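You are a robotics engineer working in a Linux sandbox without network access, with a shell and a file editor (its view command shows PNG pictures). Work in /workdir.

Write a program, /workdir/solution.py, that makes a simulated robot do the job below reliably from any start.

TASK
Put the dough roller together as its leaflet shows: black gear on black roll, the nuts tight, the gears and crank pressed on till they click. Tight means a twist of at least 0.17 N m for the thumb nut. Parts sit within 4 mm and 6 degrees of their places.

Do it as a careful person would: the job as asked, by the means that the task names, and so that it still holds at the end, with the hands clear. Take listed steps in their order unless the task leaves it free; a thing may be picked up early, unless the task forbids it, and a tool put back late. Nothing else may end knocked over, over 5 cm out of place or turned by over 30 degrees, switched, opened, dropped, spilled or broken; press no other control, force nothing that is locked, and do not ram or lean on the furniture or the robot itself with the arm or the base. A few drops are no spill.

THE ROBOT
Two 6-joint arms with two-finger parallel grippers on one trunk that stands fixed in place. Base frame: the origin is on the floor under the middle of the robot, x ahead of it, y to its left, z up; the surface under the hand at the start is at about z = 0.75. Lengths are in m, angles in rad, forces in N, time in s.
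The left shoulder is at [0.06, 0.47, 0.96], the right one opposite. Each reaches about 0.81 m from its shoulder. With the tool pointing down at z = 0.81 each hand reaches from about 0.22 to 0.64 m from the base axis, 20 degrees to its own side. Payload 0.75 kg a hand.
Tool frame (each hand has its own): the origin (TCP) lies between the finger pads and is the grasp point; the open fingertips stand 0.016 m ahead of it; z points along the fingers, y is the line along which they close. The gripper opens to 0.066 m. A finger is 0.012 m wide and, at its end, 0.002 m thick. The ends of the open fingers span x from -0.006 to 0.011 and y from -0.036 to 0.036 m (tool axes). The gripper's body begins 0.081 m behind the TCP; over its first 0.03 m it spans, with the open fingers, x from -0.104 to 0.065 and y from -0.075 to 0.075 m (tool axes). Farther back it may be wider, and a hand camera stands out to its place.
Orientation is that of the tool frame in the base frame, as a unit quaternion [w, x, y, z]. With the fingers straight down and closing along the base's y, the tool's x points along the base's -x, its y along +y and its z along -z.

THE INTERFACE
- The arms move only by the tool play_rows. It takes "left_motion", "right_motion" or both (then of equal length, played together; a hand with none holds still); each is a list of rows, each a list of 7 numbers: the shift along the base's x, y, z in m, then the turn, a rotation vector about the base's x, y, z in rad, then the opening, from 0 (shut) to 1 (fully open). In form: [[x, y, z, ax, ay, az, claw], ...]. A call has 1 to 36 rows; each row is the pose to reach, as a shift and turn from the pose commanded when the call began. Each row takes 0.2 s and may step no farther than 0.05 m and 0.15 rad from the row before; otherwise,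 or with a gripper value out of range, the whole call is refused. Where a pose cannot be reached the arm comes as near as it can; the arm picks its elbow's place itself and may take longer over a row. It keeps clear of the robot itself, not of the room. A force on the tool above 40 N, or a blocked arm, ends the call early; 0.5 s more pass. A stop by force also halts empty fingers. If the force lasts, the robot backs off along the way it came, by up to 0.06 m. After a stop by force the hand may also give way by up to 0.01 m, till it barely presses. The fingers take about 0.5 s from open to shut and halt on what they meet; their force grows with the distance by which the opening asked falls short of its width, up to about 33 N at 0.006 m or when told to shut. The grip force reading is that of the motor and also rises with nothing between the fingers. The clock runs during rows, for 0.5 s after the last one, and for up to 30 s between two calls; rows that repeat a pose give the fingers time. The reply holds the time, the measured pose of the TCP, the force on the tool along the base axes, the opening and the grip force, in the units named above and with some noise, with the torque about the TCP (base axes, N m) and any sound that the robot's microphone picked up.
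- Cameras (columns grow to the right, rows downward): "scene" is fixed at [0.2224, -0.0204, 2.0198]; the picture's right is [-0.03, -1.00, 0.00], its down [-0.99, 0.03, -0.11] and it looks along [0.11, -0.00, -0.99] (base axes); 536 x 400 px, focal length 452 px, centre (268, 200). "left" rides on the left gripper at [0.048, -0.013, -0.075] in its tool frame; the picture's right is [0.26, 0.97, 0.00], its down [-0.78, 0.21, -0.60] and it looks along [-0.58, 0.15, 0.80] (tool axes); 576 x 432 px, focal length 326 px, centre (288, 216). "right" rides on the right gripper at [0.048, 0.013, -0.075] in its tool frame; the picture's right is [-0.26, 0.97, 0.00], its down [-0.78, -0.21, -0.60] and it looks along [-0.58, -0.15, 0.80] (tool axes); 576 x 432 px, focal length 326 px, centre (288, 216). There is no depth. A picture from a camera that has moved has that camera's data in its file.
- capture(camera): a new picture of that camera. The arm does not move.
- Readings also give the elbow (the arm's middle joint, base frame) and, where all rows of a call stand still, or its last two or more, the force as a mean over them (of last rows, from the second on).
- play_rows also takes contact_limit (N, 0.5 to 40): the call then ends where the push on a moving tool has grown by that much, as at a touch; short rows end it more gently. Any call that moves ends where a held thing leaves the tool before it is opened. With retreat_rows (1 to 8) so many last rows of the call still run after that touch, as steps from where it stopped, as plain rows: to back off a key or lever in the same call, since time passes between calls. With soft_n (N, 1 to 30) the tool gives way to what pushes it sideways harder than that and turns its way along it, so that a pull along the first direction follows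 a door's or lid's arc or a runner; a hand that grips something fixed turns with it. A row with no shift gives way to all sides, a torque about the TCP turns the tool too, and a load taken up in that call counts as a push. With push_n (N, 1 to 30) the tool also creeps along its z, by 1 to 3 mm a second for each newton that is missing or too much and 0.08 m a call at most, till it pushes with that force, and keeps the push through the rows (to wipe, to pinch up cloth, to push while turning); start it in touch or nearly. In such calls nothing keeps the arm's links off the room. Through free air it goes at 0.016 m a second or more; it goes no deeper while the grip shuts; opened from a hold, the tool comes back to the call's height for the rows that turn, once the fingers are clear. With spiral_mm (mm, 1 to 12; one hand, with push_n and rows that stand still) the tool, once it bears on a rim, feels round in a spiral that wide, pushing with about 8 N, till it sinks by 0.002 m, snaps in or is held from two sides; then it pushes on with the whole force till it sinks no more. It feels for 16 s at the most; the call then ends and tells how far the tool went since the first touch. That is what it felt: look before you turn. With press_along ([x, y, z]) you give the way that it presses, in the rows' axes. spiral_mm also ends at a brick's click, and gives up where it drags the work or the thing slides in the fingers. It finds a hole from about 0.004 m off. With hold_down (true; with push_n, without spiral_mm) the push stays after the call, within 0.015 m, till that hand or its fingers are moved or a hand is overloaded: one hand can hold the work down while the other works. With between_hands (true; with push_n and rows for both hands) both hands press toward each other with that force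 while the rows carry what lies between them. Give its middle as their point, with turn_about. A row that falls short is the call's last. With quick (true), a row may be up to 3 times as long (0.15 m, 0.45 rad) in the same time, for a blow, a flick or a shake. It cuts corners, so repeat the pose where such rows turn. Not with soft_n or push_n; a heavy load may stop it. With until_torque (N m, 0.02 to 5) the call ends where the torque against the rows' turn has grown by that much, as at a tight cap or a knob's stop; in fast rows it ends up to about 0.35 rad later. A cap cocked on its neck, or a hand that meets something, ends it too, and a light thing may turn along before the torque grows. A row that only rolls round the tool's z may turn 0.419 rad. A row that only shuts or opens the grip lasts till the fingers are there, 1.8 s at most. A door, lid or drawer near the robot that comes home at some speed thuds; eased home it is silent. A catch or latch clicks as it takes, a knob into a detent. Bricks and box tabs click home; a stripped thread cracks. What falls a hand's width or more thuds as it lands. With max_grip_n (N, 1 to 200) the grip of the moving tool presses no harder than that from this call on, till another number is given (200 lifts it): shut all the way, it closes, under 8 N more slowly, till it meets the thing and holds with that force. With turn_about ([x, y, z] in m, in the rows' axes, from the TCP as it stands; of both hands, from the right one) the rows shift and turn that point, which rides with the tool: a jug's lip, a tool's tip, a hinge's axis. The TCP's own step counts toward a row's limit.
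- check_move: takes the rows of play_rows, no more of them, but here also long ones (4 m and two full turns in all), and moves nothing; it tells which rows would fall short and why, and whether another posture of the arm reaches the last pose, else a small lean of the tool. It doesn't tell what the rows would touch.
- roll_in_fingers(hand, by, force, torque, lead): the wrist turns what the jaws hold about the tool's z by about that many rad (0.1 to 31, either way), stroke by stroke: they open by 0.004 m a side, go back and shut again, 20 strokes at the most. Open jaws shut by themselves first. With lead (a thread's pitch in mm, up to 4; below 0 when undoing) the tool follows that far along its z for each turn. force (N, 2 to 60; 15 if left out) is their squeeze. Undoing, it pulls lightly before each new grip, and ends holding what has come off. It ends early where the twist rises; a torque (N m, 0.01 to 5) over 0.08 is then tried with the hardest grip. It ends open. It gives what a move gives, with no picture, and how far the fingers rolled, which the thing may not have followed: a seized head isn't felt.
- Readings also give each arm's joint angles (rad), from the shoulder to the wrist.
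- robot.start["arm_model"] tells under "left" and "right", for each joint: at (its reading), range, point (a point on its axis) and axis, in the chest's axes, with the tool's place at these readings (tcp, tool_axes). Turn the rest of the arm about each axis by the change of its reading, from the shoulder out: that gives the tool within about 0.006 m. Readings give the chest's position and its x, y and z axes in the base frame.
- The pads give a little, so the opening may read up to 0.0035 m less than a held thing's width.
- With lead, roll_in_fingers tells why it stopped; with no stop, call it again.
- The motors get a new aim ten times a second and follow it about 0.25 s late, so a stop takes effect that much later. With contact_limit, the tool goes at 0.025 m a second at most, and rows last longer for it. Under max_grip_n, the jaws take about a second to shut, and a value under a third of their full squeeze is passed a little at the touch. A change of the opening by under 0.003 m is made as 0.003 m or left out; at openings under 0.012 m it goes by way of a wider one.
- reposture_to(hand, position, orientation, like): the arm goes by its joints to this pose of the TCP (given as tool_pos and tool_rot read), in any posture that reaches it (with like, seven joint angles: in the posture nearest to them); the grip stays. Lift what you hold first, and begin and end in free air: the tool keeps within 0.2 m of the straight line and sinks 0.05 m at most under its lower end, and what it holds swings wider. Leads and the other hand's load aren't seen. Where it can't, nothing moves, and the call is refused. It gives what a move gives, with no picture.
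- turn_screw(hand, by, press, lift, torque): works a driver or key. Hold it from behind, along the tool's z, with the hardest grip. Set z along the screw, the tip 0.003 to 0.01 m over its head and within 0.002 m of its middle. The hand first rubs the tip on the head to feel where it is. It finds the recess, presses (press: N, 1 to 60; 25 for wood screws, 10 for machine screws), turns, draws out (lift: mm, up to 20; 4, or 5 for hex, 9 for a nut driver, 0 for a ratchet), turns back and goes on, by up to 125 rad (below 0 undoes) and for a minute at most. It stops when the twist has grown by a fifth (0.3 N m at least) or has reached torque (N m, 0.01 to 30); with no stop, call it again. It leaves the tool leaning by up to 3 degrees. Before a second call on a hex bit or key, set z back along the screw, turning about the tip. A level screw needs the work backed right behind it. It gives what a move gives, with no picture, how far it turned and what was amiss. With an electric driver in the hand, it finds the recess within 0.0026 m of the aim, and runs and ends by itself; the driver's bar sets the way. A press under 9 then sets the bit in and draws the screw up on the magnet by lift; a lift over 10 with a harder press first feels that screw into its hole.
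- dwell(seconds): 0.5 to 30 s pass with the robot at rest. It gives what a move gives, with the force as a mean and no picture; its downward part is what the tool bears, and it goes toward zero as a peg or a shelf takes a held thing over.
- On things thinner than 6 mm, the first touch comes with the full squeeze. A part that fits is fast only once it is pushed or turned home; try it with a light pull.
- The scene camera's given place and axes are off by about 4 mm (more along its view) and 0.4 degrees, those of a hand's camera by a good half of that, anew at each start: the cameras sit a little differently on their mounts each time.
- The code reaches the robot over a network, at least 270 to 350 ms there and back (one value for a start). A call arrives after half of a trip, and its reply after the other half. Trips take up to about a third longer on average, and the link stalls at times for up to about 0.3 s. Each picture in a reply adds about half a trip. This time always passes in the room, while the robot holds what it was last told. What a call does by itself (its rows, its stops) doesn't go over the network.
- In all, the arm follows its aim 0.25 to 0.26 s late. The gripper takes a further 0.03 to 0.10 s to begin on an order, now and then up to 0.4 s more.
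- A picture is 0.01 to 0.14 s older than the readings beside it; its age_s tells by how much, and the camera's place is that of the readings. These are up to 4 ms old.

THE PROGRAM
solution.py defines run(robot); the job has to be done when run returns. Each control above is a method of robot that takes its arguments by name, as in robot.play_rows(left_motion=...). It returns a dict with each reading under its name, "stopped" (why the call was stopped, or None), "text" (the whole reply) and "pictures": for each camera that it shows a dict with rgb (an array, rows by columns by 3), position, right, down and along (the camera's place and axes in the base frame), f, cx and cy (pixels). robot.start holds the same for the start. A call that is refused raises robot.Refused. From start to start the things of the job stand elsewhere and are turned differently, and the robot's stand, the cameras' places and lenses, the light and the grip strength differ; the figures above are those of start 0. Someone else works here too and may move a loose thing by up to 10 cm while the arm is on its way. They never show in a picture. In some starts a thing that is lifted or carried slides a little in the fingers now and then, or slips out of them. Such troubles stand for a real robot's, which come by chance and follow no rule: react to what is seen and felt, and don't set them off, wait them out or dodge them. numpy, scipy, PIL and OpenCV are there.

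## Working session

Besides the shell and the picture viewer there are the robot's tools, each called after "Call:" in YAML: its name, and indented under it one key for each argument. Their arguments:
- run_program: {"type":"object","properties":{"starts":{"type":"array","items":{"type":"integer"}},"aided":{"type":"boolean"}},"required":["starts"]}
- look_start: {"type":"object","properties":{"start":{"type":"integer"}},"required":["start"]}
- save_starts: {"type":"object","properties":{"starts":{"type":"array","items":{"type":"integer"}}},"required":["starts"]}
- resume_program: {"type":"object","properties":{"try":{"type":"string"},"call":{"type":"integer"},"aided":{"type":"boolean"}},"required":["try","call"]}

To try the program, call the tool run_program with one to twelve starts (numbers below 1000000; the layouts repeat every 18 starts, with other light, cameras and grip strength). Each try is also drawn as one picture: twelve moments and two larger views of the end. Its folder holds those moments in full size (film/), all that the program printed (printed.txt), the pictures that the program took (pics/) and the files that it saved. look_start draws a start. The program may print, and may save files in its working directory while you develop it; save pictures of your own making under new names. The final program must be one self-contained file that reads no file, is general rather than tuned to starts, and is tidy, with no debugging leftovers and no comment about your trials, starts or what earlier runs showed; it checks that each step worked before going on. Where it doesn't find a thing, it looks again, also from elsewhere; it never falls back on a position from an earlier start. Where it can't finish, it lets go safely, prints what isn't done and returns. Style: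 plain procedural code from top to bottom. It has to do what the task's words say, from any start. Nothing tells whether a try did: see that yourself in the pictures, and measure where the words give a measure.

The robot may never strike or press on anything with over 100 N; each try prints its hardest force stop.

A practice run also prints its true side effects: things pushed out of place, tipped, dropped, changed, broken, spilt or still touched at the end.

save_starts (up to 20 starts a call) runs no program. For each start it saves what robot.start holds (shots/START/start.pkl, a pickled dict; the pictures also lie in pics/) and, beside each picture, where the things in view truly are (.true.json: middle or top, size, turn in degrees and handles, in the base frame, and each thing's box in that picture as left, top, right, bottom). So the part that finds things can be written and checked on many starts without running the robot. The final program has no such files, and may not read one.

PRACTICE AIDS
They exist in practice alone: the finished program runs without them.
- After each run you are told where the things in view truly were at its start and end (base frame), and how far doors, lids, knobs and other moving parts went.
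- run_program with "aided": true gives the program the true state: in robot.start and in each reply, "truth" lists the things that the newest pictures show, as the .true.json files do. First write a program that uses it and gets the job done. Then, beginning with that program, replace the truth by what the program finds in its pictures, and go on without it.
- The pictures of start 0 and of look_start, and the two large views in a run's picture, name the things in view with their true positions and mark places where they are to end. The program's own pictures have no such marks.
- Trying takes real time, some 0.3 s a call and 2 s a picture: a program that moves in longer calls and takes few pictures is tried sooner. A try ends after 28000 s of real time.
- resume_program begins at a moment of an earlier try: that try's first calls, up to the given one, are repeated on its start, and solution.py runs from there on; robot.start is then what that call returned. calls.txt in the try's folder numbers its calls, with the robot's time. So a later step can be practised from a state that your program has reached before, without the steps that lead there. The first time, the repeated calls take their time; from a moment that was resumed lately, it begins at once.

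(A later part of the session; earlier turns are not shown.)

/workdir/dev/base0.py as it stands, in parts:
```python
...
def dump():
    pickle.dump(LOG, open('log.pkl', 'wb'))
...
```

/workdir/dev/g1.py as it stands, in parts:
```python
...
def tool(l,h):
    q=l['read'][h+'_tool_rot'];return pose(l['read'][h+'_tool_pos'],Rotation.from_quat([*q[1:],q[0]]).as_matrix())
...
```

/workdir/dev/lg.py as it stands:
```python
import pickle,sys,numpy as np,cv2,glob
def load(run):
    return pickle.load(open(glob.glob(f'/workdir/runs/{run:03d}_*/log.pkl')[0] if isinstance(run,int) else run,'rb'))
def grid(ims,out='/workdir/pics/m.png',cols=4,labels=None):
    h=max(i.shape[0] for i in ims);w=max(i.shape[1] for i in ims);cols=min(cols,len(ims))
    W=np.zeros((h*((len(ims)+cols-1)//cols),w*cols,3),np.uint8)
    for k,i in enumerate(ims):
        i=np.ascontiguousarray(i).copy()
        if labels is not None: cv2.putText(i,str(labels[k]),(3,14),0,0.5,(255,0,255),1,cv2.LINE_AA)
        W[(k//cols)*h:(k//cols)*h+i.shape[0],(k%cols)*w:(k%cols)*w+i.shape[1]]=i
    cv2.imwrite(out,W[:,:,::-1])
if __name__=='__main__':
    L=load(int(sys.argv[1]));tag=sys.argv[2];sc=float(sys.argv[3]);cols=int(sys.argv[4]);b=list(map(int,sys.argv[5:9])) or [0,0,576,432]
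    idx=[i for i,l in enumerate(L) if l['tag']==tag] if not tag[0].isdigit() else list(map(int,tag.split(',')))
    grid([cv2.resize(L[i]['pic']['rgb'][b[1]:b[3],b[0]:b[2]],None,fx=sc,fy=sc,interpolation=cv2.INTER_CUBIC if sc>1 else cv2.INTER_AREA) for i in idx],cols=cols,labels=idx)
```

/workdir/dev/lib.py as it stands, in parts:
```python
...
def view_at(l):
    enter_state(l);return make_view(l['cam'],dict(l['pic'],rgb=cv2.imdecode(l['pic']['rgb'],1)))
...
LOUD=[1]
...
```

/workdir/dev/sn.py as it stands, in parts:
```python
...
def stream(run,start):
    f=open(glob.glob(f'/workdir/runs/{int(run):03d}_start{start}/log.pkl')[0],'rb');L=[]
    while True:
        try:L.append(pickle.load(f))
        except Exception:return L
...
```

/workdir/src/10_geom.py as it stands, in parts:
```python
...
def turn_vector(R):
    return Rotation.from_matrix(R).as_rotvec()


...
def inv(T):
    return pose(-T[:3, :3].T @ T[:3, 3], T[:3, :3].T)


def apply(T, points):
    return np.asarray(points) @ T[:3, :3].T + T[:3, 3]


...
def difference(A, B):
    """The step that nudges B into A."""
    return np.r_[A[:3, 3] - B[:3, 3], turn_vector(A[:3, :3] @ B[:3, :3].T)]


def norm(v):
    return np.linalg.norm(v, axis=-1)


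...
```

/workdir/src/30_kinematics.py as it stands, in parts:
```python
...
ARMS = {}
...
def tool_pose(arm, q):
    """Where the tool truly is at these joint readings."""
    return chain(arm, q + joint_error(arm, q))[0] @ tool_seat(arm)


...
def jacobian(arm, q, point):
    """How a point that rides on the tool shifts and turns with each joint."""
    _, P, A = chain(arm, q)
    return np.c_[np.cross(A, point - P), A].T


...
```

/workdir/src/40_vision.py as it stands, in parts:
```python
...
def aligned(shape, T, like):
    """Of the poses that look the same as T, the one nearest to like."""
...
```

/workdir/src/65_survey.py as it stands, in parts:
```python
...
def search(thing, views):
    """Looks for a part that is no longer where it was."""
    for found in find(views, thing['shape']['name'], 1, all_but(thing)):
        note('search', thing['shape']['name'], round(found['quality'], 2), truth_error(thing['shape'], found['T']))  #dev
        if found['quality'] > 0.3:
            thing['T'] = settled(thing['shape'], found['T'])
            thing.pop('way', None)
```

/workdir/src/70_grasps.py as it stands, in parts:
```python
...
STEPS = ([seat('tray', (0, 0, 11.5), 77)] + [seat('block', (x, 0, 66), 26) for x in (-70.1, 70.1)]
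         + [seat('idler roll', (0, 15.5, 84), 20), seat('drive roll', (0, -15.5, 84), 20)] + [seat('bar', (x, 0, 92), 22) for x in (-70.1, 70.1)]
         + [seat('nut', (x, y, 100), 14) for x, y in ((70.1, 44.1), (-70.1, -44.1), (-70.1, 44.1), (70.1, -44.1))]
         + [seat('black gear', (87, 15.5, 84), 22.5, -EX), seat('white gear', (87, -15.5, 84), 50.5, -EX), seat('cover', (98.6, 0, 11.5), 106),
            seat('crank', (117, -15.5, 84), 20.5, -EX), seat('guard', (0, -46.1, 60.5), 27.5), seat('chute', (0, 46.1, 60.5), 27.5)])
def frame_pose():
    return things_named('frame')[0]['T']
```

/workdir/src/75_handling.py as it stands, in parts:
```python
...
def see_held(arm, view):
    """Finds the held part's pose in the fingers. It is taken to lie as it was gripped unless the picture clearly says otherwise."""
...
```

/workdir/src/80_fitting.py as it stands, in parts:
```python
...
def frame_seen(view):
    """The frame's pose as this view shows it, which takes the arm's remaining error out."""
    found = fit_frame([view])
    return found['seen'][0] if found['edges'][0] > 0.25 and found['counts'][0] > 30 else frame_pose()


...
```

View /workdir/pics/m.png

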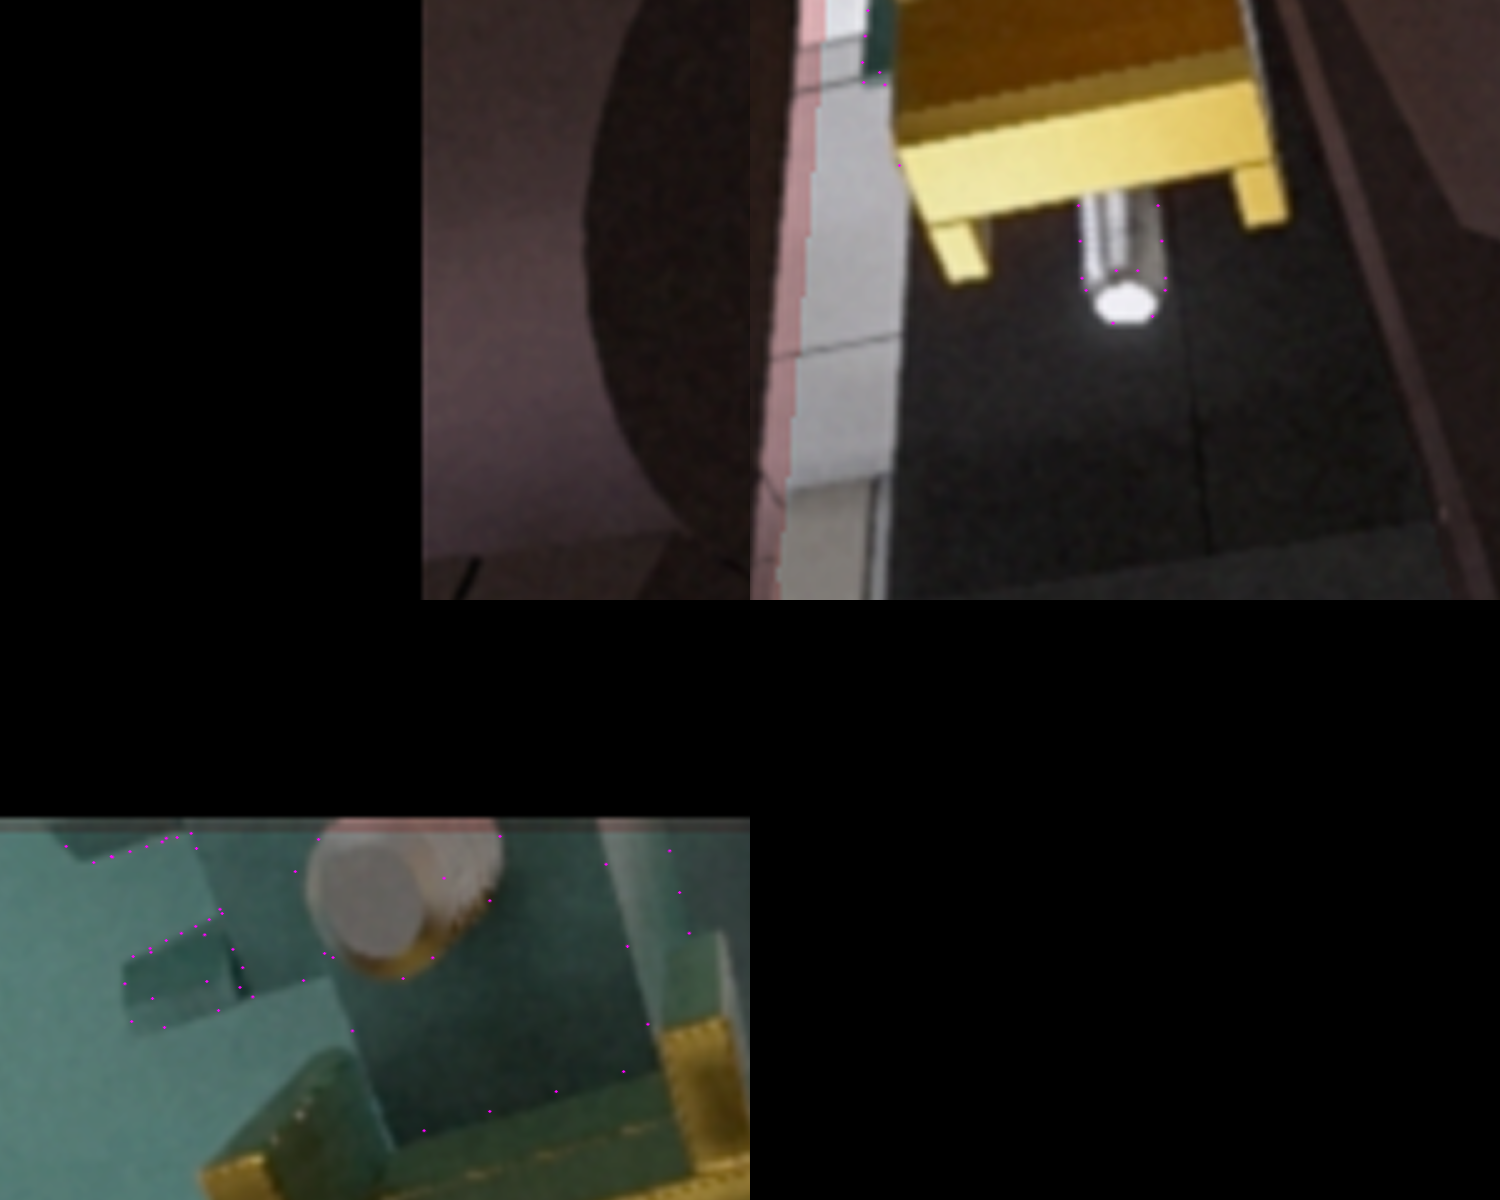

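```bash
cd /workdir && cat > dev/z2.py <<'E'
exec(open('dev/lib.py').read());LOUD[0]=0
import re
def cases(run,s):
    L=[l for l in stream(run,s) if 'pic' in l];out=[]
    for t in open(f'runs/{run:03d}_start{s}/trace.txt'):
        m=re.search(r'^\[(\d+) .*TRIAL (\w+) m (\d) depth (\S+) t (\d+) slid \[(.*?)\]',t)
        if not m: continue
        sl=np.abs([float(x) for x in m.group(6).split()]);P=[float(x) for x in re.findall(r'\((-?[\d.]+) (-?[\d.]+) z(-?[\d.]+) y',t)[-1]]
        if float(m.group(4))>5 and sl[3:].max()<4.7 and np.hypot(*P[:2])<4 and m.group(2) not in('cover','tray'):
            out.append((int(m.group(1)),m.group(2),P,[l for l in L if l['call']==int(m.group(1))][0]))
    return out
def measure(l,name):
    v=view_at(l);arm=ARMS[l['cam']];th=arm['held'];th['grasp']=dict(cost=0);see_held(arm,v);F=frame_seen(v)
    P=inv(F)@th['T'];st=min([s for s in STEPS if s['name']==name],key=lambda s:norm(s['T'][:2,3]-P[:2,3]))
    return v,F,th,(P[:3,3]-st['T'][:3,3])*1000,apply(inv(F),v['T'][:3,3])*1000-P[:3,3]*1000,turn_vector(aligned(th['shape'],P,st['T'])[:3,:3])*57
if __name__=='__main__':
  D={s:cases(20,s) for s in (0,2,4,5,6,8,23)};pickle.dump(D,open('/tmp/cases.pkl','wb'))
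  for s in D:
    for c,name,P,l in D[s]:
        v,F,th,d,eye,r=measure(l,name)
        print(s,c,name,l['cam'][0],'read',P[:2],'seen',d.round(1),'eye',eye.round(),'rot',r.round(1))
E
python3 dev/z2.py
```

```text
0 195 nut r read [1.2, -0.3] seen [-0.5 -0.2  7. ] eye [-53.  11.  92.] rot [-0.2  3.9  0. ]
0 210 nut r read [0.5, -0.1] seen [-0.7  0.   8.4] eye [-58.  11.  88.] rot [0.  3.4 0. ]
0 223 nut r read [0.9, 0.0] seen [-0.3 -0.3  6.9] eye [-62.  10.  86.] rot [-0.3  2.8  0. ]
0 273 nut r read [2.5, -0.4] seen [ 0.  -0.2  6.7] eye [-51.  13.  87.] rot [-0.   4.7  0. ]
0 293 nut r read [1.8, -0.2] seen [-0.2  0.   6.4] eye [-56.  13.  83.] rot [0.7 4.5 0. ]
0 332 nut r read [1.6, -0.7] seen [-0.1 -0.3  6.4] eye [-50.  12.  88.] rot [0.6 3.3 0. ]
0 341 nut r read [2.1, -0.3] seen [-0.1 -0.1  5.9] eye [-54.  13.  84.] rot [0.7 4.5 0. ]
0 505 nut l read [-1.4, -1.3] seen [-1.1 -0.2  7.4] eye [-56. -15.  87.] rot [ 0.4 -1.   0. ]
0 598 block r read [1.4, -1.5] seen [ 0.3 -0.4 18.1] eye [12. 45. 95.] rot [ 0.2  0.2 -0. ]
0 608 block r read [1.9, -1.6] seen [ 0.6 -0.5 19.7] eye [11. 46. 95.] rot [-0.4 -0.3  0. ]
0 614 block r read [1.2, -1.3] seen [-0.2  0.6  4.5] eye [11. 44. 96.] rot [ 3.5 -0.1  0. ]
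0 686 block r read [1.7, -1.7] seen [ 0.5 -0.2 18.4] eye [11. 69. 77.] rot [ 0.2 -0.3  0.2]
0 697 block r read [1.5, -2.2] seen [ 0.5 -0.9 19.4] eye [12. 69. 76.] rot [-0.2  0.8  0.1]
0 704 block r read [-0.1, -2.1] seen [-0.4  0.4  2.6] eye [11. 67. 77.] rot [ 0.4 -0.1  0.2]
2 209 bar r read [1.1, 2.7] seen [ 0.8  0.8 15.3] eye [ 12.  46. 107.] rot [ 0.3  0.8 -0.1]
2 220 bar r read [1.2, 0.8] seen [ 0.5 -1.  13.3] eye [ 13.  46. 108.] rot [ 1.   1.  -0.2]
2 227 bar r read [1.3, 1.4] seen [ 0.6 -0.9 -0.1] eye [ 13.  47. 107.] rot [0.  1.1 0. ]
2 323 bar r read [0.7, 2.4] seen [ 0.2  0.4 13.7] eye [ 11.  47. 106.] rot [0.7 0.3 0.1]
2 329 bar r read [-0.2, 2.1] seen [-0.8 -0.2  1.1] eye [ 12.  45. 109.] rot [ 1.4  1.  -0.2]
4 147 block r read [0.3, 0.5] seen [-0.  -0.5 17.6] eye [ 14.  45. 102.] rot [0.2 0.2 0.1]
4 159 block r read [0.8, 0.4] seen [ 0.3 -0.5 18.7] eye [ 15.  45. 102.] rot [-0.1  0.4 -0. ]
4 165 block r read [0.8, 1.1] seen [ 0.2 -0.4 -0. ] eye [ 15.  45. 103.] rot [0.1 0.4 0.1]
4 184 block r read [0.2, 1.9] seen [-0.5  0.7 19.6] eye [ 14.  45. 102.] rot [0.  0.3 0.2]
4 237 block r read [0.9, 0.7] seen [ 0.3 -0.5 20.5] eye [14. 61. 92.] rot [ 0.3  0.4 -0. ]
4 271 block r read [0.4, 1.1] seen [-0.5  0.   0.4] eye [ 16.  41. 103.] rot [ 0.7  1.1 -0.2]
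4 307 nut r read [-1.8, 1.3] seen [-0.4  0.1  7.3] eye [-54.  12.  95.] rot [0.7 1.3 0. ]
4 326 nut r read [-1.5, 1.0] seen [-0.3  0.5  6.8] eye [-58.  12.  93.] rot [0.5 0.9 0. ]
4 333 nut r read [-1.4, 1.3] seen [-1.5  0.5  7.6] eye [-58.  13.  92.] rot [0.2 0.4 0. ]
4 343 nut r read [-1.7, 0.9] seen [-1.6  0.2  7.1] eye [-59.  13.  92.] rot [0.3 3.3 0. ]
4 421 nut r read [-1.1, 0.9] seen [-0.4  0.3  6.7] eye [-71.  13.  84.] rot [0.7 0.3 0. ]
5 154 guard l read [1.0, 1.4] seen [ 1.6  0.5 21.1] eye [-67. -69.  38.] rot [-0.8 -1.8 -0.6]
5 167 guard l read [0.0, 0.8] seen [ 0.7 -0.1 21.4] eye [-65. -70.  37.] rot [-1.5 -2.5 -0.8]
5 173 guard l read [0.4, 2.6] seen [1.2 0.4 2.1] eye [-60. -74.  35.] rot [-1.  -2.2 -0.6]
5 192 guard l read [-0.0, 0.7] seen [ 1.2  0.7 21.8] eye [-58. -76.  35.] rot [-0.6 -1.7 -1.1]
5 205 guard l read [0.3, 0.9] seen [ 1.6  0.9 21.2] eye [-56. -77.  35.] rot [-1.6 -2.1 -0.9]
6 329 block r read [1.1, -2.5] seen [ 0.6 -0.4 20.5] eye [14. 46. 99.] rot [0.2 0.4 0.1]
6 339 block r read [1.5, -3.0] seen [ 0.5 -0.7 18.5] eye [14. 47. 98.] rot [-0.2  0.3  0.2]
6 412 block r read [1.2, -2.5] seen [ 0.5 -0.5 19. ] eye [15. 46. 99.] rot [-0.6  0.2  0.1]
6 424 block r read [1.1, -2.4] seen [ 0.5 -0.3 20. ] eye [14. 46. 99.] rot [ 0.5 -0.1  0.2]
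6 450 block r read [0.9, -2.8] seen [ 0.5 -1.1 17.2] eye [14. 63. 88.] rot [-0.6 -0.4  0.2]
6 560 block r read [1.0, -2.4] seen [ 0.7 -0.4 18.1] eye [ 15.  47. 100.] rot [-0.3 -0.   0.2]
6 652 block r read [0.9, -1.9] seen [ 0.3 -0.  18.6] eye [ 14.  -1. 113.] rot [-0.  -0.5 -0.1]
6 774 block r read [0.7, -1.5] seen [ 0.2  0.2 19.1] eye [ 13.  44. 104.] rot [ 0.1 -0.   0.1]
6 783 block r read [0.6, -1.5] seen [ 0.2  0.5 19.3] eye [ 14.  44. 104.] rot [0.1 0.2 0.2]
6 794 block r read [0.5, -1.6] seen [0.  0.3 0.2] eye [ 13.  45. 104.] rot [-0.4 -0.2  0.1]
8 182 bar r read [2.3, -0.4] seen [ 1.1 -1.  13.8] eye [14. 49. 99.] rot [-0.3  0.   0.1]
8 195 bar r read [2.4, -0.7] seen [ 0.7 -1.  14.4] eye [15. 50. 99.] rot [-0.6  0.7  0. ]
8 202 bar r read [0.0, 0.3] seen [-0.8  0.2  0.6] eye [ 14.  49. 100.] rot [-0.4 -0.  -0.1]
8 259 bar r read [1.6, -0.7] seen [-0.4 -1.  14.4] eye [14. 49. 99.] rot [-0.3  0.1 -0.1]
8 272 bar r read [2.4, -0.5] seen [ 0.6 -1.2 15.6] eye [14. 49. 98.] rot [ 0.7  3.1 -0.2]
8 279 bar r read [0.8, -0.2] seen [-0.2  0.2  1.4] eye [10. 48. 99.] rot [0.7 1.1 0.4]
23 161 guard l read [1.7, 1.5] seen [ 1.  -0.1 19.7] eye [-89. -66.  43.] rot [-2.9 -0.9 -0.5]
23 172 guard l read [1.2, 1.5] seen [ 0.   0.6 19.9] eye [-88. -70.  41.] rot [0.9 0.7 0.1]
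23 178 guard l read [-1.5, -3.5] seen [ 2.1 -2.2 -0.8] eye [-92. -73.  33.] rot [-1.3 -6.   3.6]
23 196 guard l read [0.5, 1.0] seen [ 0.1  0.6 17.8] eye [-101.  -61.   36.] rot [-0.1  0.2 -0.3]
23 210 guard l read [0.7, 1.6] seen [ 0.4  0.7 20.6] eye [-102.  -62.   33.] rot [-0.6 -2.1 -0.4]
23 237 guard l read [0.0, 1.9] seen [-0.1  1.  18.4] eye [-96. -68.  34.] rot [ 0.4  0.  -0. ]
23 249 guard l read [0.3, 2.1] seen [-0.1  1.3 18.9] eye [-95. -70.  33.] rot [ 0.4 -0.9  0.3]
23 260 guard l read [2.2, 2.0] seen [ 1.6  1.6 -0.5] eye [-95. -69.  33.] rot [1.  0.2 0.3]
23 386 chute r read [-2.8, 2.0] seen [-1.5  0.5  0.1] eye [ 61.  -5. 164.] rot [ 0.3  0.2 -0.3]
23 400 chute r read [-1.6, 2.1] seen [-0.4  1.1 19.4] eye [ 59.  -4. 165.] rot [ 0.2 -0.7 -0.1]
23 417 chute r read [-0.6, 0.7] seen [ 0.2 -0.1 22. ] eye [ 59.  -5. 164.] rot [ 0.5 -0.3  0.5]
```

```bash
cd /workdir && cat > dev/z3.py <<'E'
exec(open('dev/z2.py').read().split("if __name__")[0])
D=pickle.load(open('/tmp/cases.pkl','rb'))
for s,cs in ((6,(329,339,560,774)),(2,(209,323)),(0,(195,598)),(8,(182,))):
    L=[l for l in stream(20,s) if 'pic' in l]
    for c,name,P,l in D[s]:
        if c not in cs: continue
        k=[i for i,x in enumerate(L) if x['call']==c][0]
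        for x in L[k-2:k+2]:
            v,F,th,d,eye,r=measure(x,name);arm=v['arm']
            cam=frame_pose()@inv(F)@v['T'];tool=tool_pose(arm,v['joints'][arm['hand']]);true=cam@inv(arm['mount'])
            e=difference(true,tool);J=jacobian(arm,arm['q'],tool[:3,3]);R=frame_pose()[:3,:3].T
            print(s,x['call'],name,'seen',d.round(1),'tool err',(R@e[:3]*1000).round(1),(R@e[3:]*57).round(2),'joints',(np.linalg.solve(J,e)*1000).round(),'F',x['read'][arm['hand']+'_contact_force'],'w',x['read'][arm['hand']+'_gripper_width'])
        print()
E
python3 dev/z3.py
```

```text
6 315 block seen [-1.   1.2 60.4] tool err [ 1.2 -0.  -0.6] [-0.16 -0.01  0.16] joints [-2. -2.  6.  2. -2. -5.] F [-1.6, -2.7, -2.6] w 0.0226
6 320 block seen [ 1.5  2.2 27.5] tool err [ 0.9 -0.1 -0.5] [-0.1  -0.03  0.11] joints [-1. -2.  5.  1. -2. -3.] F [0.6, 1.5, -2.4] w 0.0226
6 329 block seen [ 0.6 -0.4 20.5] tool err [ 1.1 -0.2 -0.6] [-0.1   0.01  0.14] joints [-2. -2.  7.  2. -3. -4.] F [-3.1, -2.7, -2.7] w 0.0226
6 331 block seen [ 0.7  0.1 29.3] tool err [ 1.3 -0.2 -0.5] [-0.18 -0.02  0.15] joints [-2. -2.  6.  2. -2. -5.] F [-2.0, -1.5, -2.5] w 0.0226

6 329 block seen [ 0.6 -0.4 20.5] tool err [ 1.1 -0.2 -0.6] [-0.1   0.01  0.14] joints [-2. -2.  7.  2. -3. -4.] F [-3.1, -2.7, -2.7] w 0.0226
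6 331 block seen [ 0.7  0.1 29.3] tool err [ 1.3 -0.2 -0.5] [-0.18 -0.02  0.15] joints [-2. -2.  6.  2. -2. -5.] F [-2.0, -1.5, -2.5] w 0.0226
6 339 block seen [ 0.5 -0.7 18.5] tool err [ 1.1  0.1 -0.5] [-0.12 -0.06  0.14] joints [-2. -1.  4.  1. -1. -4.] F [-0.4, -0.2, -4.8] w 0.0226
6 341 block seen [ 1.1 -0.7 28.3] tool err [ 1.3 -0.1 -0.5] [-0.12 -0.03  0.14] joints [-2. -3.  6.  1. -2. -5.] F [1.6, 2.1, -2.7] w 0.0226

6 546 block seen [ 0.7  0.7 24.5] tool err [ 0.9 -0.  -0.3] [-0.12 -0.07  0.13] joints [-1. -1.  2.  1.  0. -4.] F [0.1, 0.5, -2.9] w 0.0226
6 548 block seen [-0.6  1.5 31.9] tool err [ 0.9  0.1 -0.8] [-0.12 -0.02  0.13] joints [-2. -1.  4.  2. -2. -4.] F [-1.3, -2.4, -2.7] w 0.0226
6 560 block seen [ 0.7 -0.4 18.1] tool err [ 1.1  0.1 -0.5] [-0.11 -0.11  0.16] joints [-1. -1.  3.  0.  0. -4.] F [0.1, -0.3, -3.8] w 0.0226
6 562 block seen [ 1.4 -0.6 32.1] tool err [ 1.1  0.  -0.5] [-0.14 -0.04  0.16] joints [-2. -1.  4.  2. -1. -5.] F [-1.1, -2.3, -2.3] w 0.0226

6 755 block seen [-9.4  7.9 31.2] tool err [ 0.6  0.3 -0.1] [-0.11 -0.05  0.02] joints [-2. -0. -0.  2.  1. -3.] F [-0.4, 1.5, -1.0] w 0.0226
6 765 block seen [ 1.5  1.8 30.8] tool err [ 0.8  0.2 -0.5] [-0.19 -0.04  0.12] joints [-2.  0.  1.  3.  1. -5.] F [2.9, 4.1, -0.7] w 0.0226
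6 774 block seen [ 0.2  0.2 19.1] tool err [ 1.1  0.1 -0.4] [-0.18 -0.07  0.14] joints [-2. -1.  2.  2.  1. -5.] F [3.5, 2.6, -1.2] w 0.0226
6 776 block seen [ 0.1  1.2 31.4] tool err [ 0.8  0.1 -0.5] [-0.14 -0.02  0.12] joints [-2. -1.  3.  2. -1. -4.] F [-2.8, -2.4, -3.2] w 0.0226

2 188 bar seen [ 0.2 -2.3 35.2] tool err [-0.2  0.7  0.3] [-0.17  0.12  0.02] joints [-2.  2. -5.  4.  3. -3.] F [-2.5, -4.2, -1.5] w 0.013
2 194 bar seen [ 1.8 -2.3 25.9] tool err [-0.4  0.4  0.4] [-0.15  0.08  0.08] joints [-1.  2. -6.  3.  4. -3.] F [0.5, 0.8, 0.4] w 0.013
2 209 bar seen [ 0.8  0.8 15.3] tool err [-0.4  0.4  0.6] [-0.15  0.08  0.04] joints [-1.  2. -6.  3.  4. -3.] F [-2.3, -1.4, -2.0] w 0.013
2 211 bar seen [ 0.8 -0.9 25.2] tool err [0.  0.4 0.2] [-0.16  0.11  0.04] joints [-2.  1. -2.  3.  1. -3.] F [2.4, 2.1, -0.7] w 0.013

2 310 bar seen [ 2.9  2.4 22.5] tool err [-0.5  0.4  0.2] [-0.15  0.07  0.05] joints [-1.  3. -6.  3.  4. -3.] F [2.5, 2.6, 3.9] w 0.013
2 312 bar seen [ 3.2  2.1 27.8] tool err [-0.2  0.4  0.3] [-0.17  0.12  0.02] joints [-2.  1. -3.  4.  2. -3.] F [3.9, 4.9, -0.8] w 0.013
2 323 bar seen [ 0.2  0.4 13.7] tool err [-0.4  0.5  0.4] [-0.13  0.1   0.03] joints [-1.  2. -5.  3.  3. -3.] F [0.1, 0.3, -1.9] w 0.013
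2 325 bar seen [ 1.  -0.4 26.7] tool err [-0.1  0.5  0.2] [-0.15  0.1   0.02] joints [-2.  2. -3.  3.  2. -3.] F [-1.5, -0.7, -0.9] w 0.013

0 184 nut seen [-1.5  0.5 22.7] tool err [0.5 0.5 0.1] [-0.02  0.12  0.  ] joints [-2. -2.  3.  2. -3. -2.] F [-2.5, -2.5, -1.8] w 0.0223
0 190 nut seen [ 1.1 -0.  15.5] tool err [ 0.9  0.5 -0.2] [-0.01  0.12 -0.02] joints [-2. -4.  8.  1. -6. -2.] F [1.0, 1.0, 0.4] w 0.0223
0 195 nut seen [-0.5 -0.2  7. ] tool err [ 0.7  0.5 -0.3] [-0.07  0.16 -0.07] joints [-2. -3.  7.  3. -5. -1.] F [-0.5, 0.4, -0.7] w 0.0222
0 197 nut seen [-1.7  0.5 21.6] tool err [ 0.6  0.6 -0.1] [-0.02  0.1  -0.04] joints [-2. -2.  4.  1. -3. -1.] F [-2.6, -3.0, -0.8] w 0.0222

0 587 block seen [-1.2  1.1 56.9] tool err [ 0.4  0.3 -0.2] [0.08 0.08 0.2 ] joints [-1. -2.  4. -0. -4. -4.] F [3.1, 2.5, -1.2] w 0.0227
0 592 block seen [ 1.2  1.3 28. ] tool err [ 0.3  0.6 -0.1] [0.05 0.08 0.18] joints [-1. -0.  1.  0. -2. -5.] F [-1.7, -1.8, -2.3] w 0.0227
0 598 block seen [ 0.3 -0.4 18.1] tool err [ 0.5  0.4 -0.1] [0.13 0.03 0.19] joints [-1. -2.  3. -1. -3. -4.] F [-0.3, -0.7, -2.3] w 0.0227
0 600 block seen [-0.9  0.5 28.5] tool err [ 0.6  0.4 -0.1] [0.13 0.04 0.17] joints [-1. -2.  4. -1. -4. -4.] F [2.9, 3.2, -1.5] w 0.0227

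8 164 bar seen [-0.7 -2.1 34.5] tool err [ 1.   0.7 -0.7] [-0.08  0.06  0.01] joints [-3. -1.  5.  2. -3. -3.] F [0.7, 2.0, -0.9] w 0.013
8 169 bar seen [ 0.9 -0.6 25.1] tool err [ 1.1  0.5 -0.5] [0.   0.07 0.01] joints [-2. -3.  7.  1. -5. -3.] F [-0.5, -0.1, -1.7] w 0.013
8 182 bar seen [ 1.1 -1.  13.8] tool err [ 1.2  0.7 -1. ] [-0.06  0.12 -0.02] joints [-3. -2.  7.  2. -6. -4.] F [0.7, 0.5, -3.3] w 0.013
8 184 bar seen [ 0.3 -2.4 25.7] tool err [ 1.2  0.5 -0.7] [-0.01  0.02 -0.  ] joints [-2. -2.  6.  0. -4. -2.] F [0.3, 0.5, -1.5] w 0.013
```

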